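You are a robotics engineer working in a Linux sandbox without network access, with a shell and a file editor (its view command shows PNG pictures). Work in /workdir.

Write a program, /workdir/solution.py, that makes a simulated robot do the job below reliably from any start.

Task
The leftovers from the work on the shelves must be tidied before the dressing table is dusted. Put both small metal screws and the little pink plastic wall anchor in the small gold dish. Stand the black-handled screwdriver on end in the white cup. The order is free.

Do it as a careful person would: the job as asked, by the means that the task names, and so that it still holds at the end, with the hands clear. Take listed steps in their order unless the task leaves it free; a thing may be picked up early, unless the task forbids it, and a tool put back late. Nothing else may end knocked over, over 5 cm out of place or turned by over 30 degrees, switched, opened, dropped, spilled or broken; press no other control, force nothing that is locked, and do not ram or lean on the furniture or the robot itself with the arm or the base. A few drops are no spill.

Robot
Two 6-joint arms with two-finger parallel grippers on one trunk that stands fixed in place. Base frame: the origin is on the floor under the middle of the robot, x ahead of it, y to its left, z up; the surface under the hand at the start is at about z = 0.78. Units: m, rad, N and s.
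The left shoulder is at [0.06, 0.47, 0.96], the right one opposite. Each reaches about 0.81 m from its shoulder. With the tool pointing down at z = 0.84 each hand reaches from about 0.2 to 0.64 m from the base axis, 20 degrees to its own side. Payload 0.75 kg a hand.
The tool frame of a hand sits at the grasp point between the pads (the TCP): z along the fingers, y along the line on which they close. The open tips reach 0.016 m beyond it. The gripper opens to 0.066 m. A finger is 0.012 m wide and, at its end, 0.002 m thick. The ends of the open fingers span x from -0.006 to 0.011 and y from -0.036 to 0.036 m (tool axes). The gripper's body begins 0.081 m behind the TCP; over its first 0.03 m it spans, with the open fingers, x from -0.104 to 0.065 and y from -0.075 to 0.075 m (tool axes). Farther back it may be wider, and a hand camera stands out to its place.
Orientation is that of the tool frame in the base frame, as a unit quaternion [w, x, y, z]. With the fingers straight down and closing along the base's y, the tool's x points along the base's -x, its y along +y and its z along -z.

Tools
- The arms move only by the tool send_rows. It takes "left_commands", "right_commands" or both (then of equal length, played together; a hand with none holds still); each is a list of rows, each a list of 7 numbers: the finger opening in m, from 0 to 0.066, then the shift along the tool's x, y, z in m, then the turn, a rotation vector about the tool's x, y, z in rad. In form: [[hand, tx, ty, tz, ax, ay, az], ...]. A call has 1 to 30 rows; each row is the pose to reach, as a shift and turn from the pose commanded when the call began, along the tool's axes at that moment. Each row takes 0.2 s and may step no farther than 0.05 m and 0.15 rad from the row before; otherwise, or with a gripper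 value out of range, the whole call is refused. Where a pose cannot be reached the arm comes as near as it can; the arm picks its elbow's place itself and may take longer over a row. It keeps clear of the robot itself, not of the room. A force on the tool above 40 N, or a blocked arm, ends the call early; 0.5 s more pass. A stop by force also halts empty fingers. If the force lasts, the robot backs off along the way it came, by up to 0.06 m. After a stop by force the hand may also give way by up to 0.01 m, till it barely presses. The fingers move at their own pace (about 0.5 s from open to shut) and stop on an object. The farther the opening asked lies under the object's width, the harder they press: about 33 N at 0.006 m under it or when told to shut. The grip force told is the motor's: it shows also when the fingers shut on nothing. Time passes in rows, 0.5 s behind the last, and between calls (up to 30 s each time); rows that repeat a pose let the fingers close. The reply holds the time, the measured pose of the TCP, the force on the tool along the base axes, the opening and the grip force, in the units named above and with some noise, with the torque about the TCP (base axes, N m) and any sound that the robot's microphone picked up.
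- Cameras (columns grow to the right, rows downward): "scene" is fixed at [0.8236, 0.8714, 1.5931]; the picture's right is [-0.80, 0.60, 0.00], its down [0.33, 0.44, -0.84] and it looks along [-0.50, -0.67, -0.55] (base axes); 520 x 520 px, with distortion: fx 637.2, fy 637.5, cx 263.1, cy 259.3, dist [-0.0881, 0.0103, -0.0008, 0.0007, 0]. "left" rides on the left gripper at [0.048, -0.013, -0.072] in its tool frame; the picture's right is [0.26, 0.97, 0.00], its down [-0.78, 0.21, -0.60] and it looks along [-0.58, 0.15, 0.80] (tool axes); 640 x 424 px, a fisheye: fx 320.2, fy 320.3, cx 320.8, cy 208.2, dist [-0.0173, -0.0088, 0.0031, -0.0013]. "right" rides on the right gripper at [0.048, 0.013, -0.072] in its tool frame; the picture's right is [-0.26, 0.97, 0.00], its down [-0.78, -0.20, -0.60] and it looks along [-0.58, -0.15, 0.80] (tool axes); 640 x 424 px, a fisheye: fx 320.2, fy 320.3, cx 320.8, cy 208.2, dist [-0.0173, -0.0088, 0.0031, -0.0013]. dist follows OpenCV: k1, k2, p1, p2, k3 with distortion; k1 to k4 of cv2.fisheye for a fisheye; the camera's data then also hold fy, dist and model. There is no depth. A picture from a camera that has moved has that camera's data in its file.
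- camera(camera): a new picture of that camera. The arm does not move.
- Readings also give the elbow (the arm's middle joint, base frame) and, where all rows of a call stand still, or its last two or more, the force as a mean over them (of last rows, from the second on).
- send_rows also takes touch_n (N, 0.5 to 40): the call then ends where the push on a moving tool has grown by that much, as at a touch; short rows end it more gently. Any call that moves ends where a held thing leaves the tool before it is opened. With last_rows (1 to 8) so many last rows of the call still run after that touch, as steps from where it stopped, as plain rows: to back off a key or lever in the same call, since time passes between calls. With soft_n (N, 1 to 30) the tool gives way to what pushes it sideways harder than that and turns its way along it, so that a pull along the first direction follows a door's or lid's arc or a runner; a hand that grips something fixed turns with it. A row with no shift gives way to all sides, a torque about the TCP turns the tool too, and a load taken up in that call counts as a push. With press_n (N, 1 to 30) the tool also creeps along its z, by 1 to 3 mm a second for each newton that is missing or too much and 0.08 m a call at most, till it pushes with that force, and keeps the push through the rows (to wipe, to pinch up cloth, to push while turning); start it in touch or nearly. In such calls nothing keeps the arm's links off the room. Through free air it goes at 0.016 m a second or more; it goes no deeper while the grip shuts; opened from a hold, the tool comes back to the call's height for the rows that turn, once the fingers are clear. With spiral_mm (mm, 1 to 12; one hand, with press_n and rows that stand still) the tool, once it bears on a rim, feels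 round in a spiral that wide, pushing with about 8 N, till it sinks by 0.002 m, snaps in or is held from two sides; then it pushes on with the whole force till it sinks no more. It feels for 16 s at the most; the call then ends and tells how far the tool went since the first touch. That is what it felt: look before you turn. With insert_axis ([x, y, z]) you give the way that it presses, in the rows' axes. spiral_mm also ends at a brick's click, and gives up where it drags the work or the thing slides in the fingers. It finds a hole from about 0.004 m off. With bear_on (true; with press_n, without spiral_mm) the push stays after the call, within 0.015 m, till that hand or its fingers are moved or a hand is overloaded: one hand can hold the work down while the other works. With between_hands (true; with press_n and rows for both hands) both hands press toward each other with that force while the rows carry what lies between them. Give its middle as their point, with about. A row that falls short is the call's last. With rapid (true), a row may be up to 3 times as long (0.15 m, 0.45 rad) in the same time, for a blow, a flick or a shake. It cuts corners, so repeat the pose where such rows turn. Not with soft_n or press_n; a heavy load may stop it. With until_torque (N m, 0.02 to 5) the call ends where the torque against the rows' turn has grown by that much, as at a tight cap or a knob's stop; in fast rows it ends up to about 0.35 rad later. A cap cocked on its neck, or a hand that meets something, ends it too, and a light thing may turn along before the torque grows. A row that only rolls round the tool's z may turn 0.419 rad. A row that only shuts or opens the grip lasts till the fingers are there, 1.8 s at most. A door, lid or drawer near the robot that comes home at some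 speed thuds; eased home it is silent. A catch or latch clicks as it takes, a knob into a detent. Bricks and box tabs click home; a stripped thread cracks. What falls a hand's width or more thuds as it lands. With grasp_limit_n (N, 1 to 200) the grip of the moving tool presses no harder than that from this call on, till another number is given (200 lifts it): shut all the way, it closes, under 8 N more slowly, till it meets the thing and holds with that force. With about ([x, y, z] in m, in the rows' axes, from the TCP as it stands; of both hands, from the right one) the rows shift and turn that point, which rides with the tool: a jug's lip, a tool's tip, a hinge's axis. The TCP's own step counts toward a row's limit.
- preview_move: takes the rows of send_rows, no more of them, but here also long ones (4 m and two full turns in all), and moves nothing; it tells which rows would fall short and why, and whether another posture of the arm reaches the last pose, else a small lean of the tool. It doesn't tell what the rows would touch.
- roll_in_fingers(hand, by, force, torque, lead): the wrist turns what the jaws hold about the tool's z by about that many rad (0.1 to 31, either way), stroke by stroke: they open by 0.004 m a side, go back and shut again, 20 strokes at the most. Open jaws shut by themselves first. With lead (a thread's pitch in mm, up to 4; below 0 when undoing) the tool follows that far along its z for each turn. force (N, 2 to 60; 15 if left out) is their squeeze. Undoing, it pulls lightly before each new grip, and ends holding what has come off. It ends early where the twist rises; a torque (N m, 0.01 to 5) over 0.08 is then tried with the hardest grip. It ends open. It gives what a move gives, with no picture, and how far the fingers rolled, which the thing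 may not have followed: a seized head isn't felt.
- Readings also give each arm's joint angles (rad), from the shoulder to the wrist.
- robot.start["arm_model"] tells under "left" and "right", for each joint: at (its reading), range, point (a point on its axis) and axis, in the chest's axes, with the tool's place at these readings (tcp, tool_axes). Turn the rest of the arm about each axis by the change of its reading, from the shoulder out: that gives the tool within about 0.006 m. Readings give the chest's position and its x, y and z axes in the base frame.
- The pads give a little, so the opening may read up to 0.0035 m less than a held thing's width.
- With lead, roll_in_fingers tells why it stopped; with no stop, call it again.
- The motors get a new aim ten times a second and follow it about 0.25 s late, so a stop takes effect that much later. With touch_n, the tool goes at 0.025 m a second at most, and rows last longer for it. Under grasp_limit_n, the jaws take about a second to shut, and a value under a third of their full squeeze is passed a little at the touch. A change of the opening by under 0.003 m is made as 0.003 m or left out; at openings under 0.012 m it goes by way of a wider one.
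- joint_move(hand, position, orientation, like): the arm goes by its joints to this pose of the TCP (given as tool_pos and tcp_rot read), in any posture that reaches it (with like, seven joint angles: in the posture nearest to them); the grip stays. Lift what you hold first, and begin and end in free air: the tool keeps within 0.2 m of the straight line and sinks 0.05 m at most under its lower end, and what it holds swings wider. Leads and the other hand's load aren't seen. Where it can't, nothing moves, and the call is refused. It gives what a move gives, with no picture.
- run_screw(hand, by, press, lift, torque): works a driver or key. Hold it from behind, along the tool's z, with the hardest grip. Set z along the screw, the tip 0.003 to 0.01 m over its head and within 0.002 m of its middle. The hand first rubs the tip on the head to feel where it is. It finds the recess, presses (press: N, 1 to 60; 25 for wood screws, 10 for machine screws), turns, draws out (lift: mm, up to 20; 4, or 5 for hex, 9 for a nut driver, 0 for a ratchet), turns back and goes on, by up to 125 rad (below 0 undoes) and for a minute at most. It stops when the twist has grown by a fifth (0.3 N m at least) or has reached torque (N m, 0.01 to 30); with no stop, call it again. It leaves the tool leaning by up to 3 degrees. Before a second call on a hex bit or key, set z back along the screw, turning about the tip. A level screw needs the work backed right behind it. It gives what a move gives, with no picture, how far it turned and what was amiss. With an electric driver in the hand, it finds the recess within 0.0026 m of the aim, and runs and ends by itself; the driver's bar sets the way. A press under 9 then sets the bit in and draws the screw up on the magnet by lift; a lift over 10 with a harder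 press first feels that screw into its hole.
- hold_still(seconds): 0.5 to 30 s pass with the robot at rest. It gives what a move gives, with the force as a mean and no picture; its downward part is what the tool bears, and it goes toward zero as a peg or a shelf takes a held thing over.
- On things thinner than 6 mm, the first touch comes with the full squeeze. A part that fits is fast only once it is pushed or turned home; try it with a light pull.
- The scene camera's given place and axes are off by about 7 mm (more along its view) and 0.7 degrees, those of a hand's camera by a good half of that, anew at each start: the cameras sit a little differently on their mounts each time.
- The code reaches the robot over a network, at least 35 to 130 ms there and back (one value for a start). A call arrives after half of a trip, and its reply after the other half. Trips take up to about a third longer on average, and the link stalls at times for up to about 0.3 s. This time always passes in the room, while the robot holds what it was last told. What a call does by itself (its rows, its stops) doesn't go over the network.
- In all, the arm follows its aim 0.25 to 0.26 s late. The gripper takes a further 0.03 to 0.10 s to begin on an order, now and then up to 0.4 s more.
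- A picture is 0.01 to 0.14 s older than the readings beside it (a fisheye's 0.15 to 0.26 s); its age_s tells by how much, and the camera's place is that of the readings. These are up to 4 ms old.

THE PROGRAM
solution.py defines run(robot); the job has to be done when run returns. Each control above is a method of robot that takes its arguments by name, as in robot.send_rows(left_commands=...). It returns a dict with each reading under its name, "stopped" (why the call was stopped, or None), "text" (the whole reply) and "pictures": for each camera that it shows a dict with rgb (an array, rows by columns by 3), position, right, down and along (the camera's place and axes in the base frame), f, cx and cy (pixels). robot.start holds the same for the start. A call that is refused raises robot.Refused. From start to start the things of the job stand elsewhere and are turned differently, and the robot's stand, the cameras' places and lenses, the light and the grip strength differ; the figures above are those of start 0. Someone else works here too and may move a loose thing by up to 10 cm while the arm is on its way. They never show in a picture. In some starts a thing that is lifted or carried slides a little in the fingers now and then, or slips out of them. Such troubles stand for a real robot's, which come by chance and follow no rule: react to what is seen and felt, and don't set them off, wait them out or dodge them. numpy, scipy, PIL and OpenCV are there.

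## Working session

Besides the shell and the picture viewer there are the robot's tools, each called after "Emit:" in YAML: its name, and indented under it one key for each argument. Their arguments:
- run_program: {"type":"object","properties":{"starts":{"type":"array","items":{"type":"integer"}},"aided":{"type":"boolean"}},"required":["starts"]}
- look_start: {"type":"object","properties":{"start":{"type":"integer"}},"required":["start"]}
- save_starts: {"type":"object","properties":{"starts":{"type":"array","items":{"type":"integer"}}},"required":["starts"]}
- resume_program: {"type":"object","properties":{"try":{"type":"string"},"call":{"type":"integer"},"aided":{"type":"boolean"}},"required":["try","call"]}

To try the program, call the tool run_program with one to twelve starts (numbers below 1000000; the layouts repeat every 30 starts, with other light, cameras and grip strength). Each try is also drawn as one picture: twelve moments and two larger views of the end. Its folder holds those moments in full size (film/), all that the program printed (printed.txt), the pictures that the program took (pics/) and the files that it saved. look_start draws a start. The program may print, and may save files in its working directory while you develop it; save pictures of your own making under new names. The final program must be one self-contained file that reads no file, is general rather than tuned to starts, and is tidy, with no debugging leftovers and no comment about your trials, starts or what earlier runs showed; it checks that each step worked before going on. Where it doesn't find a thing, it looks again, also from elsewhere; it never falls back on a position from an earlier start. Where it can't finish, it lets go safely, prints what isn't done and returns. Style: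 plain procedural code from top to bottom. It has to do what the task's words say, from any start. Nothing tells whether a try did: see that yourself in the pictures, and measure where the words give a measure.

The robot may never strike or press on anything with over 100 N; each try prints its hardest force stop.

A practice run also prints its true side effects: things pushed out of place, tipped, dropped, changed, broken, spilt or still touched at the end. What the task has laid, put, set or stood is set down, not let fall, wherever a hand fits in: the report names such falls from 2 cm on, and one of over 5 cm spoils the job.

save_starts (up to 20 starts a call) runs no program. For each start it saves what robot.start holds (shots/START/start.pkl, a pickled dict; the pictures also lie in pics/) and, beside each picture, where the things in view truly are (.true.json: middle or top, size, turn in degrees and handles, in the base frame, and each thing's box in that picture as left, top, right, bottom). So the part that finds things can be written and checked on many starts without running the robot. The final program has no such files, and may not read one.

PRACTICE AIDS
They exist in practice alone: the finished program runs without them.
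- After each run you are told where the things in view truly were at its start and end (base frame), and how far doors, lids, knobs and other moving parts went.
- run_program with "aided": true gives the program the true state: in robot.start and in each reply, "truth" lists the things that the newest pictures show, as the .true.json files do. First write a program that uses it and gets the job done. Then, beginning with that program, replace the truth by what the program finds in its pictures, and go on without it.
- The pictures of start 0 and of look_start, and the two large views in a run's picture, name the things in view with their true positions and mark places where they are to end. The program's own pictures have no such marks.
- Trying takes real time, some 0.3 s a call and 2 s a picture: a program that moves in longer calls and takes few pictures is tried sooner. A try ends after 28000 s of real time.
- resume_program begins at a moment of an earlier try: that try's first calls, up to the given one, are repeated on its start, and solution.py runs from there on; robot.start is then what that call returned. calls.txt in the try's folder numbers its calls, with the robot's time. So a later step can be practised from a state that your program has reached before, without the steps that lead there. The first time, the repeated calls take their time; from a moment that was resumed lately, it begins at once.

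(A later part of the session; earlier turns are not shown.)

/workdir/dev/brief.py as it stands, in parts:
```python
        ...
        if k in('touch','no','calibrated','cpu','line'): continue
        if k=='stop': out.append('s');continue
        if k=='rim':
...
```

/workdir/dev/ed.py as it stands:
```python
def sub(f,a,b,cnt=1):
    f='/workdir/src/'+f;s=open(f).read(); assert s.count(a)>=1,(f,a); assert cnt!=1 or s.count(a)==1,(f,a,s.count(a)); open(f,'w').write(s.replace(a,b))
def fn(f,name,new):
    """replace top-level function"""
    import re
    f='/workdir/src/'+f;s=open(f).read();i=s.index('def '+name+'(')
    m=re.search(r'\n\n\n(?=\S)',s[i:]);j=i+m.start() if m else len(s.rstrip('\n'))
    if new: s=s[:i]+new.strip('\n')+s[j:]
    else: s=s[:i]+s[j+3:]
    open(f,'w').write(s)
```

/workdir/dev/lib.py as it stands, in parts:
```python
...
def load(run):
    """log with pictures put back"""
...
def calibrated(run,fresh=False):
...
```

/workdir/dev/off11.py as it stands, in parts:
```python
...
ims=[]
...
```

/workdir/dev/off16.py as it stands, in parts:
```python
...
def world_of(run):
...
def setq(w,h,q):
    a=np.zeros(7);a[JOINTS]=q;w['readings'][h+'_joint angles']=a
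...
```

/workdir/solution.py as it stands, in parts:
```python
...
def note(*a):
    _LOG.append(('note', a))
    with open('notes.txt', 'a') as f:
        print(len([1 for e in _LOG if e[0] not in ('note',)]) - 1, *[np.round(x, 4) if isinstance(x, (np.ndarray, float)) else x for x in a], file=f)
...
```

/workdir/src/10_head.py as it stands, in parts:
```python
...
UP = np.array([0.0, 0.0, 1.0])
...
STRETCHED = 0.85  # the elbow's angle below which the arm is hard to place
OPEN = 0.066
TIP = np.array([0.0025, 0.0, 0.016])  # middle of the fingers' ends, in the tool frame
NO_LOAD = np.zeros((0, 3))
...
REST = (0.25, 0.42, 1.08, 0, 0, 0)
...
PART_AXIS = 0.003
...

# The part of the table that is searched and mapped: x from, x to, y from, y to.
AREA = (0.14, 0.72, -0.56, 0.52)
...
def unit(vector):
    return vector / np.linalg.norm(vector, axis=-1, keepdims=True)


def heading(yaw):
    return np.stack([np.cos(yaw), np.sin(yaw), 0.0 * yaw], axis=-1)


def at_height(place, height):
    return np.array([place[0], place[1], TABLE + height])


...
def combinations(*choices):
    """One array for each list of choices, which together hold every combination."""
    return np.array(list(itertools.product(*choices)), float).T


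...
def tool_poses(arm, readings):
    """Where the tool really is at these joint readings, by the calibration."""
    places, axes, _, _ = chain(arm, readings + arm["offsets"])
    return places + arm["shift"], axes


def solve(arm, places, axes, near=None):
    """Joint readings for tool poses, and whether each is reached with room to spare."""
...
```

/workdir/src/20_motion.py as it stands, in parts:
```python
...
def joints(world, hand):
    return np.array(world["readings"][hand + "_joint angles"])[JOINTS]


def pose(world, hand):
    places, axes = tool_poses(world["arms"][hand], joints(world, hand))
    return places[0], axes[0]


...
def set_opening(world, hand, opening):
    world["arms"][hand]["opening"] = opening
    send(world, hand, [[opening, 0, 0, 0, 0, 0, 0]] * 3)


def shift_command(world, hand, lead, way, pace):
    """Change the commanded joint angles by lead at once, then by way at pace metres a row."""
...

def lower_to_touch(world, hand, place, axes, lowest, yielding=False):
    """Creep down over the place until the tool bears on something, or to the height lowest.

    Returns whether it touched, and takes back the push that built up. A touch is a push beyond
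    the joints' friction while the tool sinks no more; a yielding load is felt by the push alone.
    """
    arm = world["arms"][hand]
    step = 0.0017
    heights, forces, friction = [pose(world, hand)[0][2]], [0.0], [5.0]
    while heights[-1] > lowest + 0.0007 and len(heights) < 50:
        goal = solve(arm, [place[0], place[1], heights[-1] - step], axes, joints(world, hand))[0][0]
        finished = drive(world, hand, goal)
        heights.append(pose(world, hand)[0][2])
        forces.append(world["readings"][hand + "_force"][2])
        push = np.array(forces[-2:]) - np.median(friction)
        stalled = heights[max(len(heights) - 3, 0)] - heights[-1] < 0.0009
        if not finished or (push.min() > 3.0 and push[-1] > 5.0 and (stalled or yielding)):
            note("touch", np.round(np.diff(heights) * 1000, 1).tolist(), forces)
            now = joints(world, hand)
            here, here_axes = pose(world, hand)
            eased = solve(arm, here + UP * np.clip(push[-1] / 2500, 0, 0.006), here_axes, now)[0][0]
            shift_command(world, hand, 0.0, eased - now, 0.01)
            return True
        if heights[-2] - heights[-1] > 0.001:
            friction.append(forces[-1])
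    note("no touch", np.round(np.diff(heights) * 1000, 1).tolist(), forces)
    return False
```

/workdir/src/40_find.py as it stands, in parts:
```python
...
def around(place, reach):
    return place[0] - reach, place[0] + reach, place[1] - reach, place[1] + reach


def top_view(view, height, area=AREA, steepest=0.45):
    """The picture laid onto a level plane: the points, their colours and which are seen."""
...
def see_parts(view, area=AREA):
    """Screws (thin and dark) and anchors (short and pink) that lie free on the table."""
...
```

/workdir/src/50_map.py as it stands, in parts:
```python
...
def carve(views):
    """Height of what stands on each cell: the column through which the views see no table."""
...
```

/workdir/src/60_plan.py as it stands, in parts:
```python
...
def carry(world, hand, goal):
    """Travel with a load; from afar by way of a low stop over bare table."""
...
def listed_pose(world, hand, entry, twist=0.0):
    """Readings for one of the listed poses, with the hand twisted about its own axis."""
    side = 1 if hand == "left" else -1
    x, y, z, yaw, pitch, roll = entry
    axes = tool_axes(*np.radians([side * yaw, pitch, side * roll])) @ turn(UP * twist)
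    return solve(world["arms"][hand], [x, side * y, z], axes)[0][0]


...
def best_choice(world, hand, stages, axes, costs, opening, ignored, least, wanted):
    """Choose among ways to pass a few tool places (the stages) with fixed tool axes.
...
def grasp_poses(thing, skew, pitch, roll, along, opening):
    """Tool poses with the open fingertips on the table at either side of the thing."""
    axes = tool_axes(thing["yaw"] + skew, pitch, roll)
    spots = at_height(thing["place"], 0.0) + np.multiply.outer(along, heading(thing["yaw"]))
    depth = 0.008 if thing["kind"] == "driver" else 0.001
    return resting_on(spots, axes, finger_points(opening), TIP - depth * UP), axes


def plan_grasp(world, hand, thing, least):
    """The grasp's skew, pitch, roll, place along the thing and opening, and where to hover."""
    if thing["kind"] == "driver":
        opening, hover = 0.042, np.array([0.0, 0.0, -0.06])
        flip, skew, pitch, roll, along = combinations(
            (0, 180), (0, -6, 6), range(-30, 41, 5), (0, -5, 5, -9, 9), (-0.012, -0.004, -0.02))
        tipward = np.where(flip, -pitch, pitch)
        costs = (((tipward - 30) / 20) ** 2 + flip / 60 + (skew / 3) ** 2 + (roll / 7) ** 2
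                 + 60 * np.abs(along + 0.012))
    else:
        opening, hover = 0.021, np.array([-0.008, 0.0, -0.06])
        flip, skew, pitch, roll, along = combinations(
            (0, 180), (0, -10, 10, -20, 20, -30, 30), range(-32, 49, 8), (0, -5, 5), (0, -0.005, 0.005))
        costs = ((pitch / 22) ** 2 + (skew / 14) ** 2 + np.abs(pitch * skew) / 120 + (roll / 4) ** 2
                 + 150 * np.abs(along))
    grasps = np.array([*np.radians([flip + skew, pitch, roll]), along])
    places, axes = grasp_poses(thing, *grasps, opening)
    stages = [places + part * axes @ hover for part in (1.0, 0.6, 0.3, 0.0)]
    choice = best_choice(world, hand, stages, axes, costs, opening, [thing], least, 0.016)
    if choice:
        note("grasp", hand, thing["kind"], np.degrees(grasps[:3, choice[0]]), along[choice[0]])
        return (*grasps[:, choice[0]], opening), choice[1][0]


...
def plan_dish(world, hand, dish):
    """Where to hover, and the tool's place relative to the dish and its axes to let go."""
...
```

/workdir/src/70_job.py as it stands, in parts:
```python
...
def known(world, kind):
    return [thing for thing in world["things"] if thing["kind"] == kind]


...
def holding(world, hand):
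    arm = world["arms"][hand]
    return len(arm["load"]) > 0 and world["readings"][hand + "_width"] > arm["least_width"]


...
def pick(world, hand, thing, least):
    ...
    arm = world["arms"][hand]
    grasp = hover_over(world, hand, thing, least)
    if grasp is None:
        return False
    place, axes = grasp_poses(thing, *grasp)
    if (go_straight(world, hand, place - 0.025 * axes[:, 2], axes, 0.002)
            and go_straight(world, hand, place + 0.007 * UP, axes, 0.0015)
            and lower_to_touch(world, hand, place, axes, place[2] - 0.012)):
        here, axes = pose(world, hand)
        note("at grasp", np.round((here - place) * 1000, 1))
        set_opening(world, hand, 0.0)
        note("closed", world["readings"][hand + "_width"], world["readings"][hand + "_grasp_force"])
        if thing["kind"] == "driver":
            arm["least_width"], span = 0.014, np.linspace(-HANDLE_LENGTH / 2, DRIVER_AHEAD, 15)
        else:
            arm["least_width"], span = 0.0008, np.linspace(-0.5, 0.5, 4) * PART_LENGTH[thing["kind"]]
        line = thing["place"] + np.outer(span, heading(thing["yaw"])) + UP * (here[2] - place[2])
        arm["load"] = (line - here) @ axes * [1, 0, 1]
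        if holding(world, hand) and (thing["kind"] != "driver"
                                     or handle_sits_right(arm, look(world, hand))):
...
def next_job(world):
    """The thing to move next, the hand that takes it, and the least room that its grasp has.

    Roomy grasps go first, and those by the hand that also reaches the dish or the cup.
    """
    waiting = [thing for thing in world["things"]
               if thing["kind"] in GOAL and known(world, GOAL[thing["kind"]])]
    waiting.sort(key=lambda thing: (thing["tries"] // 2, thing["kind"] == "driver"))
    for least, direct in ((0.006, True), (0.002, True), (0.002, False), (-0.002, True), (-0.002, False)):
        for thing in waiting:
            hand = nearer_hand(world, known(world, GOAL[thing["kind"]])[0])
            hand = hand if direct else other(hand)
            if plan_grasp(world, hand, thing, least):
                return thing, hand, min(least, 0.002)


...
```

```bash
cd /workdir && python - <<'E'
exec(open('dev/ed.py').read())
fn('60_plan.py','plan_grasp','''
def plan_grasp(world, hand, thing, least):
    """The grasp's skew, pitch, roll, place along the thing and opening, and where to hover."""
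    is_driver = thing["kind"] == "driver"
    for opening, *choices in (DRIVER_GRASPS if is_driver else PART_GRASPS)[:1 + (least < ROOMY)]:
        flip, skew, pitch, roll, along = combinations((0, 180), *choices)
        if is_driver:
            hover = np.array([0.0, 0.0, -0.06])
            costs = (((np.where(flip, -pitch, pitch) - 30) / 20) ** 2 + flip / 60 + (skew / 3) ** 2
                     + (roll / 7) ** 2 + 60 * np.abs(along + 0.012))
        else:
            hover = np.array([-0.008, 0.0, -0.06])
            costs = ((pitch / 22) ** 2 + (skew / 14) ** 2 + np.abs(pitch * skew) / 120
                     + np.abs(roll) / 3.2 + 150 * np.abs(along))
        grasps = np.array([*np.radians([flip + skew, pitch, roll]), along])
        places, axes = grasp_poses(thing, *grasps, opening)
        stages = [places + part * axes @ hover for part in (1.0, 0.6, 0.3, 0.0)]
        choice = best_choice(world, hand, stages, axes, costs, opening, [thing], least, 0.016)
        if choice:
            note("grasp", hand, thing["kind"], np.degrees(grasps[:3, choice[0]]), along[choice[0]])
            return (*grasps[:, choice[0]], opening), choice[1][0]
''')
sub('10_head.py','''# The part of the table''','''# Grasps to choose from: the opening; skews, pitches and rolls in degrees; places along the thing.
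# The second set of each is for tight spots.
PART_GRASPS = (
    (0.021, range(-30, 31, 10), range(-32, 49, 8), (-5, 0, 5), (-0.005, 0.0, 0.005)),
    (0.015, range(-24, 25, 12), range(-32, 57, 8), range(-27, 28, 9), (-0.008, 0.0, 0.008)))
DRIVER_GRASPS = (
    (0.042, (-6, 0, 6), range(-30, 41, 5), (-9, -5, 0, 5, 9), (-0.02, -0.012, -0.004)),
    (0.034, (-10, 0, 10), range(-45, 46, 15), range(-27, 28, 9), (-0.03, -0.012, 0.006, 0.022)))
ROOMY, NARROW, TIGHT = 0.006, 0.002, -0.002  # room round a grasp, by the cautious map

# The part of the table''')
sub('70_job.py','''for least, direct in ((0.006, True), (0.002, True), (0.002, False), (-0.002, True), (-0.002, False)):''','''for least, direct in ((ROOMY, True), (NARROW, True), (NARROW, False), (TIGHT, True), (TIGHT, False)):''')
sub('70_job.py','min(least, 0.002)','min(least, NARROW)')
sub('70_job.py','''        set_opening(world, hand, 0.0)
''','''        press_down(world, hand, 0.007 * abs(axes[2, 1]))  # a tilted hand sinks as it shuts
        set_opening(world, hand, 0.0)
''')
sub('20_motion.py','''            now = joints(world, hand)
            here, here_axes = pose(world, hand)
            eased = solve(arm, here + UP * np.clip(push[-1] / 2500, 0, 0.006), here_axes, now)[0][0]
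            shift_command(world, hand, 0.0, eased - now, 0.01)
''','''            press_down(world, hand, -np.clip(push[-1] / STIFFNESS, 0, 0.006))
''')
sub('20_motion.py','''def lower_to_touch(''','''def press_down(world, hand, depth):
    """Lower the command of a tool that bears on something."""
    if abs(depth) > 0.0003:
        now = joints(world, hand)
        place, axes = pose(world, hand)
        goal = solve(world["arms"][hand], place - depth * UP, axes, now)[0][0]
        shift_command(world, hand, 0.0, goal - now, 0.01)


def lower_to_touch(''')
sub('10_head.py','OPEN = 0.066\n','STIFFNESS = 2500.0  # N/m\nOPEN = 0.066\n')
E
sh dev/build.sh; cat >> solution.py <<'E'
# forced tight grasps
PART_GRASPS = ((0.015, (-12,0,12), range(-32, 57, 8), (-27,27), (0.0,)),(0.015, (-12,0,12), range(-32, 57, 8), (-18,18), (0.0,)))
DRIVER_GRASPS0=DRIVER_GRASPS
DRIVER_GRASPS = ((0.034, (10,), range(-45, 46, 15), (-27,27), (0.022,)),(0.034, (10,), range(-45, 46, 15), (-18,18), (0.022,)))
_ld=lay_down
def lay_down(*a):
    global DRIVER_GRASPS
    DRIVER_GRASPS=DRIVER_GRASPS0
    _ld(*a)
E
```

```text
(no output)
```

Emit:
run_program:
  starts: [83,84,85]
  aided: true

```text
start 83: the program ran to its end; ended at 398 s after 304 calls; force stops 0; side effects: none; picture: runs/012_start83/film.png
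truly, at the start (base frame, m): wood screw middle [0.319, 0.113, 0.784], turned 70.0 degrees; gilt dish middle [0.352, 0.234, 0.792], turned -36.0 degrees; wood screw middle [0.466, 0.102, 0.784], turned -145.0 degrees; wall anchor middle [0.32, -0.055, 0.783], turned 145.0 degrees; screwdriver middle [0.436, -0.008, 0.79], turned -53.0 degrees; brush cup middle [0.352, -0.199, 0.833], turned -41.0 degrees; lipstick cap middle [0.54, 0.13, 0.83], turned 90.0 degrees; lipstick middle [0.54, 0.13, 0.814], turned 90.0 degrees; polish cap middle [0.53, -0.03, 0.821], turned 90.0 degrees; nail polish middle [0.53, -0.03, 0.805], turned 90.0 degrees; lipstick cap middle [0.59, 0.05, 0.83], turned 90.0 degrees; lipstick cap middle [0.65, 0.16, 0.83], turned 90.0 degrees; lipstick middle [0.59, 0.05, 0.814], turned 90.0 degrees; makeup brush middle [0.59, -0.12, 0.796], turned -180.0 degrees; lipstick middle [0.65, 0.16, 0.814], turned 90.0 degrees; makeup brush middle [0.59, -0.18, 0.796], turned 176.0 degrees
truly, at the end (base frame, m): wood screw middle [0.29, 0.191, 0.787], turned 68.0 degrees; gilt dish middle [0.288, 0.196, 0.792], turned -35.0 degrees; wood screw middle [0.297, 0.197, 0.79], turned -29.0 degrees; wall anchor middle [0.276, 0.206, 0.787], turned -129.0 degrees; screwdriver middle [0.355, -0.188, 0.861], turned -111.0 degrees; brush cup middle [0.353, -0.199, 0.833], turned -41.0 degrees
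truly, parts that move: middle table drawer slides from 0 (shut) to 330 (open) mm: 0 at the start, 0 to 0 on the way, 0 at the end; glass cleaner trigger turns from 0 (shut) to 20 (open) degrees: -0 at the start, -0 to -0 on the way, -0 at the end; soap pump slides from 0 (shut) to 13 (open) mm: -0 at the start, -0 to -0 on the way, -0 at the end; powder compact lid turns from 0 (shut) to 115 (open) degrees: -0 at the start, -0 to -0 on the way, -0 at the end

start 84: the program ran to its end; ended at 726 s after 511 calls; force stops 2, the hardest at 40 N; side effects: none; picture: runs/012_start84/film.png
truly, at the start (base frame, m): wood screw middle [0.297, 0.171, 0.784], turned -128.0 degrees; gilt dish middle [0.271, 0.279, 0.792], turned -134.0 degrees; wood screw middle [0.496, 0.256, 0.784], turned -74.0 degrees; wall anchor middle [0.373, -0.065, 0.783], turned -96.0 degrees; screwdriver middle [0.366, 0.058, 0.79], turned 53.0 degrees; brush cup middle [0.455, -0.239, 0.833], turned -157.0 degrees; lipstick cap middle [0.54, 0.18, 0.83], turned 90.0 degrees; lipstick middle [0.54, 0.18, 0.814], turned 90.0 degrees; polish cap middle [0.53, 0.02, 0.821], turned 90.0 degrees; lipstick cap middle [0.65, 0.21, 0.83], turned 90.0 degrees; lipstick cap middle [0.59, 0.1, 0.83], turned 90.0 degrees; microfiber cloth middle [0.625, 0.39, 0.791], its own corners [[0.693, 0.282, 0.783], [0.713, 0.514, 0.784], [0.533, 0.501, 0.783], [0.554, 0.264, 0.785]], 69% lying open; lipstick middle [0.65, 0.21, 0.814], turned 90.0 degrees; lipstick middle [0.59, 0.1, 0.814], turned 90.0 degrees; nail polish middle [0.53, 0.02, 0.805], turned 90.0 degrees; makeup brush middle [0.59, -0.07, 0.796], turned -180.0 degrees
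truly, at the end (base frame, m): wood screw middle [0.282, 0.274, 0.788], turned -107.0 degrees; gilt dish middle [0.271, 0.278, 0.792], turned -134.0 degrees; wood screw middle [0.54, 0.271, 0.781], turned -91.0 degrees; wall anchor middle [0.263, 0.286, 0.787], turned 43.0 degrees; screwdriver middle [0.458, -0.25, 0.862], turned 75.0 degrees; brush cup middle [0.455, -0.239, 0.833], turned -157.0 degrees
truly, parts that move: glass cleaner trigger turns from 0 (shut) to 20 (open) degrees: -0 at the start, -0 to -0 on the way, -0 at the end; middle table drawer slides from 0 (shut) to 330 (open) mm: 0 at the start, 0 to 0 on the way, 0 at the end; soap pump slides from 0 (shut) to 13 (open) mm: -0 at the start, -0 to -0 on the way, -0 at the end; powder compact lid turns from 0 (shut) to 115 (open) degrees: -0 at the start, -0 to -0 on the way, -0 at the end
Not done: 1 x screw not seen in the dish.

start 85: the program ran to its end; ended at 433 s after 347 calls; force stops 1, the hardest at 40 N; side effects: none; picture: runs/012_start85/film.png
truly, at the start (base frame, m): wood screw middle [0.515, 0.115, 0.784], turned -60.0 degrees; gilt dish middle [0.444, 0.25, 0.792], turned 37.0 degrees; wood screw middle [0.57, 0.001, 0.784], turned -171.0 degrees; wall anchor middle [0.491, -0.072, 0.783], turned 164.0 degrees; screwdriver middle [0.41, -0.211, 0.79], turned -92.0 degrees; brush cup middle [0.314, -0.196, 0.833], turned 127.0 degrees; polish cap middle [0.58, -0.08, 0.821], turned 90.0 degrees; nail polish middle [0.58, -0.08, 0.805], turned 90.0 degrees; makeup brush middle [0.64, -0.17, 0.796], turned -180.0 degrees; makeup brush middle [0.64, -0.23, 0.796], turned 176.0 degrees; lipstick cap middle [0.59, 0.08, 0.83], turned 90.0 degrees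; polish cap middle [0.67, -0.1, 0.821], turned 110.0 degrees; middle table drawer middle [0.469, -0.101, 0.671], slid to 0.0 (shut 0.0, open 0.33); lipstick middle [0.59, 0.08, 0.814], turned 90.0 degrees; lipstick cap middle [0.64, 0.0, 0.83], turned 90.0 degrees
truly, at the end (base frame, m): wood screw middle [0.444, 0.249, 0.787], turned 38.0 degrees; gilt dish middle [0.444, 0.25, 0.792], turned 37.0 degrees; wood screw middle [0.449, 0.241, 0.788], turned -147.0 degrees; wall anchor middle [0.436, 0.259, 0.787], turned -150.0 degrees; screwdriver middle [0.312, -0.184, 0.862], turned -105.0 degrees; brush cup middle [0.314, -0.196, 0.833], turned 127.0 degrees; bead bracelet middle [0.333, 0.753, 0.99], turned 90.0 degrees; bead bracelet middle [0.333, 0.767, 0.99], turned 90.0 degrees
truly, parts that move: middle table drawer slides from 0 (shut) to 330 (open) mm: 0 at the start, 0 to 0 on the way, 0 at the end; powder compact lid turns from 0 (shut) to 115 (open) degrees: -0 at the start, -0 to -0 on the way, -0 at the end
```

```bash
cd /workdir && python dev/brief.py 012 | cut -c1-620
```

```text
012_start83 50 stock d8 c3 d6 s7 s6 a7 
  50 SCREW LEFT g0,-16,27,0.0 w0.0022 s 75 STOPPED send_rows stopped in row 11 (left hand): the held thing left the tool; the commanded pose is now the measured 75 dropped or laid False [0.3747 0.2275 0.8481] 81 MOVED dish F [-62.7, -35.4] 81 unseen screw 84 MOVED screw T [13.5, 4.4] 
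  84 SCREW LEFT g180,0,27,0.0 w0.0022 r0.44/0.44/2 D154/3 
  120 ANCHOR LEFT g0,0,27,0.0 w0.0 
  142 ANCHOR LEFT g0,0,27,0.0 148 MOVED anchor T [-23.0, -30.1] g0,8,27,0.0 w0.0058 s r0.43/0.43/1 D228/138 
  192 SCREW LEFT g0,0,-27,0.0 w0.0022 212 STOPPED send_rows stopped in row 8 (left hand): the held thing left the tool; the commanded pose is now the measured 212 dropped or laid False [0.2885 0.1987 0.8537] 218 unseen screw 221 unseen screw 224 unseen screw D313/152 
  227 DRIVER RIGHT g10,30,-27,0.022 235 MOVED driver T [7.3, -9.9] g10,30,-27,0.022 240 unseen driver 244 MOVED driver T [-6.4, 9.6] g10,30,-27,0.022 248 MOVED driver T [7.1, -9.7] g10,30,-27,0.022 253 unseen driver dz2.3 w0.0161 h0.97/0.11 s r0.43/0.43/1 h0.97/0.08 in-4.0 C616 
012_start84 50 stock d5 c7 d7 s8 s6 a7 
  50 SCREW LEFT g0,-8,-27,0.0 72 STOPPED send_rows stopped in row 1 (left hand): the force on the tool passed its limit at 40 N (the readings are from w0.0021 73 dropped or laid False [0.4938 0.2489 0.8348] 
  79 SCREW LEFT g180,0,27,0.0 w0.0023 r0.44/0.44/2 D143/0 
  117 ANCHOR LEFT g0,0,-27,0.0 w0.0072 140 STOPPED send_rows stopped in row 4 (left hand): the held thing left the tool; the commanded pose is now the measured 140 dropped or laid False [ 0.3627 -0.0605 0.7951] 146 MOVED anchor T [23.3, -12.1] 
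  146 SCREW LEFT g0,-8,-27,0.0 w0.0 162 STOPPED send_rows stopped in row 1 (left hand): the force on the tool passed its limit at 40 N (the readings are fro 
  163 ANCHOR LEFT g0,8,-27,0.0 w0.0068 s r0.49/0.51/2 D228/134 
  204 DRIVER RIGHT g10,30,-27,0.022 212 MOVED driver T [7.0, 10.6] g10,30,-27,0.022 219 unseen driver 223 MOVED driver T [-6.8, -8.9] g10,30,-27,0.022 228 MOVED driver T [7.0, 8.3] g10,30,-27,0.022 234 unseen driver dz2.2 w0.0161 h0.93/0.11 s r0.39/0.40/1 h0.93/0.14 in-3.7 C584 
  284 SCREW LEFT g0,-8,-27,0.0 290 unseen screw 294 MOVED screw T [44.1, 14.8] 344 stock d5 c7 D199/140 398 stock d5 c7 D144/135 452 stock d5 c7 D140/134 506 stock d5 c7 D202/137 Not done: 1 x screw not seen in the dish.
012_start85 50 stock d8 c4 d3 s12 s9 a11 
  50 SCREW LEFT g0,24,27,0.0 73 STOPPED send_rows stopped in row 1 (left hand): the force on the tool passed its limit at 40 N (the readings are from w0.005 s r0.36/0.36/1 D146/0 
  98 SCREW LEFT g0,0,-27,0.0 w0.0 
  117 SCREW LEFT g0,0,-27,0.0 124 MOVED screw T [28.7, 52.2] g0,0,-27,0.0 w0.0 
  147 ANCHOR LEFT g0,24,27,0.0 w0.0057 s r0.42/0.42/0 D238/127 
  200 DRIVER RIGHT g10,15,27,0.022 209 unseen driver g10,15,27,0.022 217 unseen driver w0.0193 h1.00/0.16 s r0.50/0.50/2 h1.00/0.12 in-6.2 C585 
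  269 SCREW LEFT g0,0,-27,0.0 w0.0 
  295 SCREW LEFT g0,0,-27,0.0 w0.0022 s r0.46/0.46/0 D431/134 
```

```bash
cd /workdir && cat dev/off11.py; grep -n "STOPPED" -B3 runs/012_start84/notes.txt | cut -c1-260 | head -8; ls runs/012_start84/pics | sed -n '40,60p' | tr '\n' ' '; awk '$1>=284 && $1<=300' runs/012_start84/notes.txt | cut -c1-160
```

```text
exec(open('/workdir/dev/lib.py').read())
# usage: run:call:x:y ...
ims=[]
for spec in sys.argv[1:]:
    run,call,x,y=spec.split(':');w,V,L=calibrated(run);v=[v for v in V if v['call']==int(call)][0]
    points, colours, seen = top_view(v, PART_AXIS, around([float(x),float(y)],0.1))
    light, red, yellow = tints(colours)
    dark = 1 - light / np.maximum(cv2.morphologyEx(light, cv2.MORPH_CLOSE, disc(13)), 0.05)
    pink = cv2.GaussianBlur(red, (0, 0), 0.8);table=is_table(colours)
    for kind, signal, floor in (("screw", dark, 0.2),("anchor", pink, 0.04)):
        for window, patch in blobs((signal > floor) & seen, 45, 1520, 8):
            level = np.percentile(signal[window][patch], 85)
            core = patch & (signal[window] > 0.45 * level)
            place, yaw, length, width = stick(points[window][core])
            if np.hypot(*(place[:2]-[float(x),float(y)]))>0.025: continue
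            free = table[window][border(core, 3, 7) & seen[window]]
            print(spec,kind,patch.sum(),'place',place*1000,'len',round(length*1000,1),'w',round(width*1000,1),'lev',round(level,2),'red',red[window][core].mean().round(3),'yel',yellow[window][core].mean().round(3),'whole',seen[window][border(core, 0, 2)].all(),'free',free.mean().round(2),'light',light[window][core].mean().round(2))
    ims.append(cv2.resize((np.clip(colours*200,0,255)*(0.5+0.5*seen[...,None])).astype(np.uint8)[...,::-1][:200,:200],None,fx=2,fy=2))
cv2.imwrite('view/a.png',np.hstack(ims))
17-62 settled left 4 1.4577
18-69 touch [-1.8, -1.4, -1.3, -2.2, -0.5, -0.5, -0.1] [0.0, -7.0, 4.6, 3.7, 4.1, 8.4, 9.9, 12.4]
19-70 at grasp [-0.3 -0.3  0.4]
20:72 STOPPED send_rows stopped in row 1 (left hand): the force on the tool passed its limit at 40 N (the readings are from after the stop); the commanded pose is now the measured one
--
71-136 touch [-2.5, -3.3, -0.5, -2.1, 0.8, -0.9, 0.4, 0.7] [0.0, 5.1, 3.5, 2.5, -3.9, 7.3, 8.8, 8.4, 17.7]
72-137 at grasp [-1.1 -1.9 -0.5]
73-139 closed 0.0072 32.8
068_left.png 095_left.json 095_left.png 100_left.json 100_left.png 121_left.json 121_left.png 132_left.json 132_left.png 139_left.json 139_left.png 145_left.json 145_left.png 172_left.json 172_left.png 176_left.json 176_left.png 196_left.json 196_left.png 221_left.json 221_left.png 284 follow cup True [ 0.4579 -0.2385  0.885 ] [-0.1  0.4 -0.1] 0.0
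284 cup area 584
284 choice left 78 8.8406 0.0371
284 grasp left screw [  0.  -8. -27.] 0.0
284 ==== screw left
284 route right 0.14 0.0227 [0.0427 0.1616]
284 settled right 0 0.0
285 settled right 1 5.1203
285 choice left 78 8.841 0.0371
285 grasp left screw [  0.  -8. -27.] 0.0
285 route left 0.14 0.0204 [0.1648 0.0404]
285 settled left 0 0.0
287 settled left 2 2.1821
288 settled left 1 2.5702
290 not seen screw []
290 choice left 195 0.3042 0.1318
290 route left 0.14 0.0218 [0.0418 0.1318]
291 settled left 1 3.5327
292 settled left 1 3.1535
294 follow screw True [0.5443 0.2717 0.783 ] [44.1 14.8 -0.5] -15.9
294 choice left 66 inf None
294 choice left 93 inf None
294 choice left 66 inf None
294 choice left 66 inf None
294 choice left 93 inf None
294 choice left 66 inf None
294 choice left 93 inf None
294 route left 0.14 0.096 [0.1325 0.116 ]
294 settled left 0 0.0
295 settled left 1 3.5662
297 route left 0.14 0.0927 [0.1195 0.1127]
297 settled left 0 0.0
298 settled left 1 7.0304
300 route left 0.14 0.0858 [0.1058 0.1448]
300 settled left 0 0.0
```

```bash
cd /workdir && python dev/off11.py 012_start84:294:0.544:0.271 012_start84:297:0.544:0.271 | cut -c1-220; python - <<'E'
exec(open('/workdir/dev/lib.py').read())
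def note(*a): pass
w,V,L=calibrated('012_start84');ims=[]
f='/workdir/runs/012_start84/tops.npy';np.save(f,carve(V[:16]));w['tops']=np.load(f)
print((w['tops'][int((0.52-0.14)/.004):int((0.57-0.14)/.004),int((0.24+.56)/.004):int((0.31+.56)/.004)]*1000).astype(int))
n=0
for v in V:
    if 294<=v['call']<=344 and v['hand']=='left':
        s=[o for o in see_parts(v,around([0.544,0.271],0.06))]
        print(v['call'],[(o['kind'],np.round(o['place'][:2]*1000).tolist()) for o in s],end='; ')
        _,c,seen=top_view(v,PART_AXIS,around([0.544,0.271],0.05))
        ims.append(cv2.resize((np.clip(c*200,0,255)*(0.5+0.5*seen[...,None])).astype(np.uint8)[...,::-1][:100,:100],None,fx=1.6,fy=1.6))
cv2.imwrite('view/a.png',np.hstack(ims))
E
```

```text
   # calibrated 1400 [[-17.0, -2.0, -0.0, 48.0, -10.0, -4.0], [-10.0, -4.0, 8.0, 28.0, -25.0, 23.0]]
012_start84:294:0.544:0.271 screw 172 place [544.6 271.5 783. ] len 36.0 w 4.0 lev 0.61 red 0.003 yel -0.021 whole True free 0.92 light 0.42
012_start84:297:0.544:0.271 screw 188 place [545.2 272.1 783. ] len 35.8 w 5.8 lev 0.37 red -0.008 yel -0.033 whole True free 0.79 light 0.5
[[ 0  0  0  0  0  0  0  0  0  0  0  0  0  0  0  0  0]
 [ 0  0  0  0  0  0  0  0  0  0  0  0  0  0  0  0  0]
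 [ 0  0  0  0  0  0  0  0  0  0  0  0  0  0  0  0  0]
 [ 0  0  0  0  0  0  0  0  0  0  0  0  0  0  0  0  0]
 [ 0  0  0  0  0  0  0  0  0  0  0  0  0  0  0  0  0]
 [ 0  0  0  0  0  0  0  0  0  0  0  0 20 20 20 20 20]
 [ 0  0  0  0  0  0  0  0  0  0 20 20 20 20 20 20 20]
 [ 0  0  0  0  0  0  0  0 20 20 20 20 20 20 20 20 20]
 [ 0  0  0  0  0  0  0 16 20 20 20 20 20 20 20 20 20]
 [ 0  0  0  0  0  0  0 12 20 20 20 20 20 20 20 20 20]
 [ 0  0  0  0  0  0  0 12 20 20 20 20 20 20 20 20 20]
 [ 0  0  0  0  0  0  0  8 20 20 20 20 20 20 20 20 20]]
294 [('screw', [545.0, 272.0])]; 297 []; 300 []; 303 []; 306 []; 309 []; 312 [('screw', [545.0, 271.0])]; 315 []; 318 []; 
```

View /workdir/view/a.png

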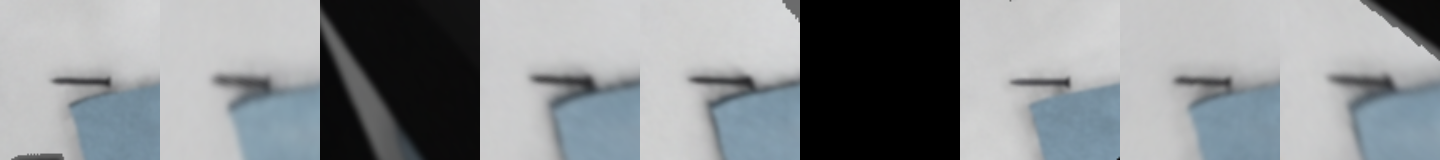

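```bash
cd /workdir && cat > dev/off23.py <<'E'
import sys;A=sys.argv[1:];sys.argv=sys.argv[:1]
exec(open('/workdir/dev/off16.py').read())
def note(*a): pass
w,V,L=world_of('011_start79');dish=w['things'][0];o=known(w,'screw')[0];w['things']=[dish,o];setq(w,'left',listed_pose(w,'left',REST))
N=PART_GRASPS[0]
sets={'N':N,'n':(0.015,range(-24,25,12),range(-32,57,8),(-5,0,5),(-0.011,0,0.011)),
'S':(0.024,(-45,-30,0,30,45),range(-32,49,8),(-5,0,5),(-0.011,0,0.011)),
'R':(0.015,range(-24,25,12),range(-32,57,8),(-18,-9,9,18),(-0.011,0,0.011)),
'X':(0.015,range(-24,25,12),range(-32,57,8),(-27,27),(-0.011,0,0.011))}
for d in (0.044,0.05,0.056,0.062,0.07):
    row=[]
    for rel in (0,30,60,90):
        o['place']=at_height(dish['place']+d*heading(np.radians(-70)),PART_AXIS);o['yaw']=np.radians(-70+rel);s=''
        for k,v in sets.items():
            PART_GRASPS=(v,)
            s+=k if plan_grasp(w,'left',o,0.002) else '.'
        row.append(s)
    print(d,row,flush=True)
E
python dev/off23.py
```

```text
0.044 ['NnSRX', 'NnSRX', '.nSRX', '.....']
0.05 ['NnSRX', 'NnSRX', 'NnSRX', '..SRX']
0.056 ['NnSRX', 'NnSRX', 'NnSRX', 'NnSRX']
0.062 ['NnSRX', 'NnSRX', 'NnSRX', 'NnSRX']
0.07 ['NnSRX', 'NnSRX', 'NnSRX', 'NnSRX']
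```

```bash
cd /workdir && python - <<'E'
exec(open('dev/ed.py').read())
sub('10_head.py','''# The second set of each is for tight spots.''','''# The later sets of each are for tight spots.''')
sub('10_head.py','''    (0.015, range(-24, 25, 12), range(-32, 57, 8), range(-27, 28, 9), (-0.008, 0.0, 0.008)))''',
'''    (0.024, range(-45, 46, 15), range(-32, 49, 8), (-5, 0, 5), (-0.01, 0.0, 0.01)),
    (0.015, range(-24, 25, 12), range(-32, 57, 8), range(-27, 28, 9), (-0.008, 0.0, 0.008)))''')
sub('60_plan.py','''    for opening, *choices in (DRIVER_GRASPS if is_driver else PART_GRASPS)[:1 + (least < ROOMY)]:''',
'''    sets = DRIVER_GRASPS if is_driver else PART_GRASPS
    for opening, *choices in sets if least < ROOMY else sets[:1]:''')
sub('70_job.py','''        here, axes = pose(world, hand)
        note("at grasp", np.round((here - place) * 1000, 1))
        press_down(world, hand, 0.007 * abs(axes[2, 1]))  # a tilted hand sinks as it shuts
''','''        note("at grasp", np.round((pose(world, hand)[0] - place) * 1000, 1))
        if abs(axes[2, 1]) > 0.2:  # the lower finger of a tilted hand rises as it shuts
            set_opening(world, hand, grasp[-1] - 0.007)
            place, axes = grasp_poses(thing, *grasp[:-1], grasp[-1] - 0.007)
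            lower_to_touch(world, hand, place, axes, place[2] - 0.012)
        here, axes = pose(world, hand)
''')
fn('20_motion.py','press_down','')
sub('20_motion.py','''            press_down(world, hand, -np.clip(push[-1] / STIFFNESS, 0, 0.006))
''','''            now = joints(world, hand)
            here, here_axes = pose(world, hand)
            eased = here + UP * np.clip(push[-1] / STIFFNESS, 0, 0.006)
            shift_command(world, hand, 0.0, solve(arm, eased, here_axes, now)[0][0] - now, 0.01)
''')
E
sh dev/build.sh; cat >> solution.py <<'E'
# forced tight grasps and drops at the rim
_PG=PART_GRASPS;_rng=np.random.default_rng(int(_time.time()))
_SETS=[((0.024,(-45,45),range(-32,49,8),(0,),(-0.01,0.01)),),((0.015,(-12,0,12),range(-32,57,8),(-18,18),(0.0,)),),((0.015,(-12,0,12),range(-32,57,8),(-27,27),(0.0,)),)]
_pick=pick
def pick(world,hand,thing,least):
    global PART_GRASPS
    if thing['kind']!='driver' and thing['tries']==1:
        PART_GRASPS=_SETS[world.setdefault('n',0)%3]+_PG;world['n']+=1
    r=_pick(world,hand,thing,least);PART_GRASPS=_PG;world['fresh']=thing['tries']==1 or not thing.get('dropped');thing['dropped']=thing.get('dropped') or r
    return r
_put=put_in_dish
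def put_in_dish(world,hand,dish):
    if not world['fresh']: return _put(world,hand,dish)
    plan=plan_dish(world,hand,dish);arm=world['arms'][hand]
    p,R=(v[0] for v in tool_poses(arm,plan[0]));here=pose(world,hand)[0]
    u=unit((here-dish['place'])*[1,1,0]);mid=(R@arm['load'].mean(axis=0))*[1,1,0]
    p=np.r_[dish['place'][:2],p[2]]+u*_rng.uniform(0.038,0.05)-mid
    carry(world,hand,solve(arm,p,R,plan[0])[0][0]);note('FORCED drop',holding(world,hand))
    set_opening(world,hand,0.02);set_opening(world,hand,0.0);return False
E
```

```text
(no output)
```

Emit:
run_program:
  starts: [86,87,88,89]
  aided: true

```text
start 86: the program ran to its end; ended at 698 s after 500 calls; force stops 0; side effects: none; picture: runs/013_start86/film.png
truly, at the start (base frame, m): wood screw middle [0.336, 0.016, 0.784], turned 96.0 degrees; gilt dish middle [0.384, 0.224, 0.792], turned 28.0 degrees; wood screw middle [0.423, 0.083, 0.784], turned 91.0 degrees; wall anchor middle [0.288, 0.089, 0.783], turned 103.0 degrees; screwdriver middle [0.285, -0.134, 0.79], turned 179.0 degrees; brush cup middle [0.443, -0.372, 0.833], turned 13.0 degrees; polish cap middle [0.53, -0.08, 0.821], turned 90.0 degrees; lipstick cap middle [0.54, 0.08, 0.83], turned 90.0 degrees; nail polish middle [0.53, -0.08, 0.805], turned 90.0 degrees; lipstick middle [0.54, 0.08, 0.814], turned 90.0 degrees; makeup brush middle [0.59, -0.17, 0.796], turned -180.0 degrees; lipstick cap middle [0.59, 0.0, 0.83], turned 90.0 degrees; makeup brush middle [0.59, -0.23, 0.796], turned 176.0 degrees; polish cap middle [0.62, -0.1, 0.821], turned 110.0 degrees; middle table drawer middle [0.419, -0.101, 0.671], slid to 0.0 (shut 0.0, open 0.33); lipstick middle [0.59, 0.0, 0.814],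 turned 90.0 degrees
truly, at the end (base frame, m): wood screw middle [0.37, 0.183, 0.782], turned -161.0 degrees; gilt dish middle [0.384, 0.224, 0.792], turned 28.0 degrees; wood screw middle [0.395, 0.227, 0.786], turned -72.0 degrees; wall anchor middle [0.374, 0.223, 0.787], turned -91.0 degrees; screwdriver middle [0.44, -0.382, 0.861], turned 81.0 degrees; brush cup middle [0.443, -0.372, 0.833], turned 13.0 degrees; cotton scrap middle [0.569, 0.52, 0.784], turned 90.0 degrees
truly, parts that move: middle table drawer slides from 0 (shut) to 330 (open) mm: 0 at the start, 0 to 0 on the way, 0 at the end; left table drawer slides from 0 (shut) to 330 (open) mm: 0 at the start, 0 to 0 on the way, 0 at the end; soap pump slides from 0 (shut) to 13 (open) mm: -0 at the start, -0 to -0 on the way, -0 at the end; powder compact lid turns from 0 (shut) to 115 (open) degrees: -0 at the start, -0 to -0 on the way, -0 at the end; glass cleaner trigger turns from 0 (shut) to 20 (open) degrees: -0 at the start, -0 to -0 on the way, -0 at the end
Not done: 1 x screw not seen in the dish.

start 87: the program ran to its end; ended at 437 s after 324 calls; force stops 0; side effects: none; picture: runs/013_start87/film.png
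truly, at the start (base frame, m): wood screw middle [0.445, 0.082, 0.784], turned 10.0 degrees; gilt dish middle [0.285, 0.14, 0.792], turned 1.0 degrees; wood screw middle [0.475, 0.041, 0.784], turned 19.0 degrees; wall anchor middle [0.279, 0.067, 0.783], turned 12.0 degrees; screwdriver middle [0.397, -0.037, 0.79], turned 15.0 degrees; brush cup middle [0.434, -0.17, 0.833], turned -117.0 degrees; lipstick cap middle [0.54, 0.13, 0.83], turned 90.0 degrees; polish cap middle [0.53, -0.03, 0.821], turned 90.0 degrees; lipstick middle [0.54, 0.13, 0.814], turned 90.0 degrees; nail polish middle [0.53, -0.03, 0.805], turned 90.0 degrees; lipstick cap middle [0.59, 0.05, 0.83], turned 90.0 degrees; lipstick middle [0.59, 0.05, 0.814], turned 90.0 degrees; makeup brush middle [0.59, -0.12, 0.796], turned -180.0 degrees; makeup brush middle [0.59, -0.18, 0.796], turned 176.0 degrees; polish cap middle [0.62, -0.05, 0.821], turned 110.0 degrees
truly, at the end (base frame, m): wood screw middle [0.281, 0.145, 0.786], turned 11.0 degrees; gilt dish middle [0.28, 0.148, 0.792], turned 8.0 degrees; wood screw middle [0.276, 0.16, 0.787], turned 25.0 degrees; wall anchor middle [0.283, 0.138, 0.787], turned -172.0 degrees; screwdriver middle [0.433, -0.159, 0.862], turned -65.0 degrees; brush cup middle [0.434, -0.17, 0.833], turned -117.0 degrees; bead bracelet middle [0.283, 0.803, 0.99], turned 90.0 degrees; bead bracelet middle [0.283, 0.817, 0.99], turned 90.0 degrees
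truly, parts that move: middle table drawer slides from 0 (shut) to 330 (open) mm: 0 at the start, 0 to 0 on the way, 0 at the end; soap pump slides from 0 (shut) to 13 (open) mm: -0 at the start, -0 to -0 on the way, -0 at the end

start 88: the program ran to its end; ended at 777 s after 574 calls; force stops 1, the hardest at 40 N; side effects: none; picture: runs/013_start88/film.png
truly, at the start (base frame, m): wood screw middle [0.339, 0.153, 0.784], turned 149.0 degrees; gilt dish middle [0.343, 0.278, 0.792], turned -176.0 degrees; wood screw middle [0.518, 0.172, 0.784], turned 25.0 degrees; wall anchor middle [0.392, -0.043, 0.783], turned -10.0 degrees; screwdriver middle [0.493, -0.055, 0.79], turned -79.0 degrees; brush cup middle [0.435, -0.228, 0.833], turned 64.0 degrees; lipstick cap middle [0.59, 0.13, 0.83], turned 90.0 degrees; lipstick middle [0.59, 0.13, 0.814], turned 90.0 degrees; polish cap middle [0.58, -0.03, 0.821], turned 90.0 degrees; nail polish middle [0.58, -0.03, 0.805], turned 90.0 degrees; lipstick cap middle [0.64, 0.05, 0.83], turned 90.0 degrees; lipstick middle [0.64, 0.05, 0.814], turned 90.0 degrees; makeup brush middle [0.64, -0.12, 0.796], turned -180.0 degrees; makeup brush middle [0.64, -0.18, 0.796], turned 176.0 degrees; middle table drawer middle [0.469, -0.051, 0.671], slid to 0.0 (shut 0.0, open 0.33)
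truly, at the end (base frame, m): wood screw middle [0.339, 0.232, 0.784], turned 151.0 degrees; gilt dish middle [0.346, 0.272, 0.792], turned -177.0 degrees; wood screw middle [0.387, 0.257, 0.784], turned 42.0 degrees; wall anchor middle [0.338, 0.263, 0.787], turned -34.0 degrees; screwdriver middle [0.431, -0.218, 0.861], turned -77.0 degrees; brush cup middle [0.435, -0.228, 0.833], turned 64.0 degrees
truly, parts that move: middle table drawer slides from 0 (shut) to 330 (open) mm: 0 at the start, 0 to 0 on the way, 0 at the end; left table drawer slides from 0 (shut) to 330 (open) mm: 0 at the start, 0 to 0 on the way, 0 at the end; powder compact lid turns from 0 (shut) to 115 (open) degrees: -0 at the start, -0 to -0 on the way, -0 at the end; soap pump slides from 0 (shut) to 13 (open) mm: -0 at the start, -0 to -0 on the way, -0 at the end
Not done: 2 x screw not seen in the dish.

start 89: the program ran to its end; ended at 736 s after 491 calls; force stops 0; side effects: none; picture: runs/013_start89/film.png
truly, at the start (base frame, m): wood screw middle [0.371, 0.004, 0.784], turned 52.0 degrees; gilt dish middle [0.359, 0.301, 0.792], turned 130.0 degrees; wood screw middle [0.507, 0.069, 0.784], turned -95.0 degrees; wall anchor middle [0.406, 0.048, 0.783], turned -3.0 degrees; screwdriver middle [0.463, -0.053, 0.79], turned 80.0 degrees; brush cup middle [0.375, -0.271, 0.833], turned -112.0 degrees; polish cap middle [0.58, -0.03, 0.821], turned 90.0 degrees; lipstick cap middle [0.59, 0.13, 0.83], turned 90.0 degrees; nail polish middle [0.58, -0.03, 0.805], turned 90.0 degrees; makeup brush middle [0.64, -0.18, 0.796], turned 176.0 degrees; makeup brush middle [0.64, -0.12, 0.796], turned -180.0 degrees; lipstick middle [0.59, 0.13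, 0.814], turned 90.0 degrees; polish cap middle [0.67, -0.05, 0.821], turned 110.0 degrees; lipstick cap middle [0.64, 0.05, 0.83], turned 90.0 degrees; middle table drawer middle [0.469, -0.051, 0.671], slid to 0.0 (shut 0.0, open 0.33)
truly, at the end (base frame, m): wood screw middle [0.343, 0.258, 0.783], turned -146.0 degrees; gilt dish middle [0.36, 0.301, 0.792], turned 131.0 degrees; wood screw middle [0.37, 0.311, 0.786], turned 130.0 degrees; wall anchor middle [0.352, 0.293, 0.787], turned -45.0 degrees; screwdriver middle [0.375, -0.281, 0.861], turned 102.0 degrees; brush cup middle [0.375, -0.271, 0.833], turned -112.0 degrees
truly, parts that move: middle table drawer slides from 0 (shut) to 330 (open) mm: 0 at the start, 0 to 0 on the way, 0 at the end; soap pump slides from 0 (shut) to 13 (open) mm: -0 at the start, -0 to -0 on the way, -0 at the end; powder compact lid turns from 0 (shut) to 115 (open) degrees: -0 at the start, -0 to -0 on the way, -0 at the end; left table drawer slides from 0 (shut) to 330 (open) mm: 0 at the start, 0 to 0 on the way, 0 at the end
Not done: 1 x screw not seen in the dish.
```

```bash
cd /workdir && sed -i "s/        if k=='stop': out.append('s');continue/        if k=='stop': continue\n        if k=='STOPPED': out.append(w[0]+(' SLIP' if 'held thing' in l else ' STOP '+l[45:75]));continue\n        if k=='dropped': out.append('drop'+l.split()[4][0]);continue/" dev/brief.py; python dev/brief.py 013 | cut -c1-420
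```

```text
013_start86 50 stock d7 c3 d5 s10 s8 a8 
  50 SCREW LEFT g45,0,0,-0.01 dz2.7 w0.0022 78 FORCED drop True dropF 86 unseen screw 89 unseen screw 92 unseen screw D0/0 
  95 SCREW LEFT g0,0,-18,0.0 w0.0022 123 FORCED drop True dropF 131 MOVED screw T [10.9, -39.5] 
  131 ANCHOR LEFT g0,0,27,0.0 w0.0067 159 FORCED drop True dropF 167 MOVED anchor T [-64.7, -8.3] 
  167 SCREW LEFT g0,0,0,0.0 w0.0026 r0.46/0.46/2 D125/0 
  200 ANCHOR LEFT g0,-8,0,0.0 w0.0058 r0.46/0.47/2 D160/141 
  232 DRIVER RIGHT g0,30,0,-0.012 241 MOVED driver T [-9.0, 0.4] g0,30,0,-0.012 dz3.0 w0.0227 h1.00/0.21 r0.33/0.33/1 h1.00/0.15 in-3.7 C610 336 stock d7 c3 D143/142 389 stock d7 c3 D136/141 442 stock d7 c3 D137/139 495 stock d7 c3 D124/125 Not done: 1 x screw not seen in the dish.
013_start87 50 stock d7 c7 d7 s9 s8 a7 
  50 SCREW LEFT g-45,8,0,-0.01 dz3.0 w0.0065 79 FORCED drop True dropF 87 MOVED screw T [6.5, -26.9] 
  87 SCREW LEFT g0,0,18,0.0 w0.0023 110 FORCED drop True dropF 118 MOVED screw T [-4.5, -12.0] 
  118 ANCHOR LEFT g0,16,-27,0.0 w0.0059 142 FORCED drop True dropF 150 MOVED anchor T [-53.0, -43.0] 
  150 SCREW LEFT g0,-16,0,0.005 w0.0023 r0.38/0.38/2 D110/0 
  187 ANCHOR LEFT g200,-24,5,-0.005 w0.0059 r0.39/0.47/1 D144/136 
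  223 DRIVER RIGHT g0,20,0,-0.012 w0.0228 h1.00/0.17 r0.47/0.47/1 h1.00/0.12 in-3.4 C605 
  278 SCREW LEFT g150,40,5,0.005 w0.0025 309 MOVED dish T [-2.9, 8.3] r0.31/0.39/1 D332/134 
013_start88 50 stock d8 c5 d9 s8 s4 a8 
  50 SCREW LEFT g-45,0,0,-0.01 w0.0065 85 FORCED drop True dropF 93 MOVED screw T [5.5, 7.8] 
  93 SCREW LEFT g0,0,-18,0.0 w0.0024 117 FORCED drop True dropF 125 unseen screw 128 unseen screw 132 unseen screw D0/0 
  135 ANCHOR LEFT g0,0,27,0.0 157 STOP hand): the force on the tool p w0.0 
  176 ANCHOR LEFT g0,16,0,0.0 191 settled left 6 7.2335 
  192 DRIVER RIGHT g0,-10,-9,-0.004 w0.0223 h1.00/0.20 r0.25/0.25/0 h1.00/0.14 in-2.6 C634 
  260 ANCHOR LEFT g0,16,0,0.0 w0.0058 286 FORCED drop True dropF 294 MOVED anchor T [10.1, -23.3] 
  294 ANCHOR LEFT g0,-32,0,0.005 w0.0058 r0.58/0.58/2 D1/11 
  333 SCREW LEFT g-30,-24,-5,0.01 339 MOVED screw T [-126.0, 182.0] g0,0,-5,0.0 345 unseen screw 349 unseen screw 352 unseen screw 355 unseen screw 405 stock d8 c5 D64/138 D83/131 461 stock d8 c5 D37/143 515 stock d8 c5 D82/139 569 stock d8 c5 D118/128 Not done: 2 x screw not seen in the dish.
013_start89 50 stock d8 c5 d5 s11 s7 a7 
  50 SCREW LEFT g225,0,0,-0.01 w0.0065 74 FORCED drop True dropF 82 MOVED screw T [16.1, -0.7] 
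  82 SCREW LEFT g0,8,18,0.0 w0.0022 108 FORCED drop True dropF 116 unseen screw 119 unseen screw 122 unseen screw D0/0 
  125 ANCHOR LEFT g0,-8,27,0.0 w0.0079 149 FORCED drop True dropF 157 MOVED anchor T [14.2, -58.7] 
  157 SCREW LEFT g0,-16,0,0.005 w0.0025 r0.53/0.54/1 D115/0 
  193 ANCHOR LEFT g0,0,0,0.0 w0.0058 r0.44/0.46/2 D156/156 
  225 DRIVER RIGHT 229 MOVED driver F [63.3, -58.6] g0,30,0,-0.02 w0.0227 h1.00/0.25 r0.36/0.36/0 h1.00/0.16 in-1.9 C579 327 stock d8 c5 D171/153 380 stock d8 c5 D179/162 433 stock d8 c5 D186/149 486 stock d8 c5 D183/155 Not done: 1 x screw not seen in the dish.
```

```bash
cd /workdir && cat > dev/off24.py <<'E'
exec(open('/workdir/dev/lib.py').read())
def note(*a): pass
rows=[]
for run,calls,c in (('013_start86',(86,89,92,95,200,336,389),(0.384,0.224)),('013_start88',(125,128,132,135,294,333,339),(0.344,0.276)),('013_start89',(116,119,122,125,193,327,380),(0.359,0.301))):
    w,V,L=calibrated(run);ims=[]
    for k in calls:
        v=min(V,key=lambda v:abs(v['call']-k));_,col,seen=top_view(v,PART_AXIS,around(c,0.075))
        im=cv2.resize((np.clip(col*200,0,255)*(0.5+0.5*seen[...,None])).astype(np.uint8)[...,::-1][:150,:150][::-1,::-1].copy(),None,fx=1.4,fy=1.4)
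        cv2.putText(im,str(v['call']),(2,12),0,0.4,(0,0,255));ims.append(im)
    rows.append(np.hstack(ims))
cv2.imwrite('view/a.png',np.vstack(rows))
E
python dev/off24.py
```

```text
(no output)
```

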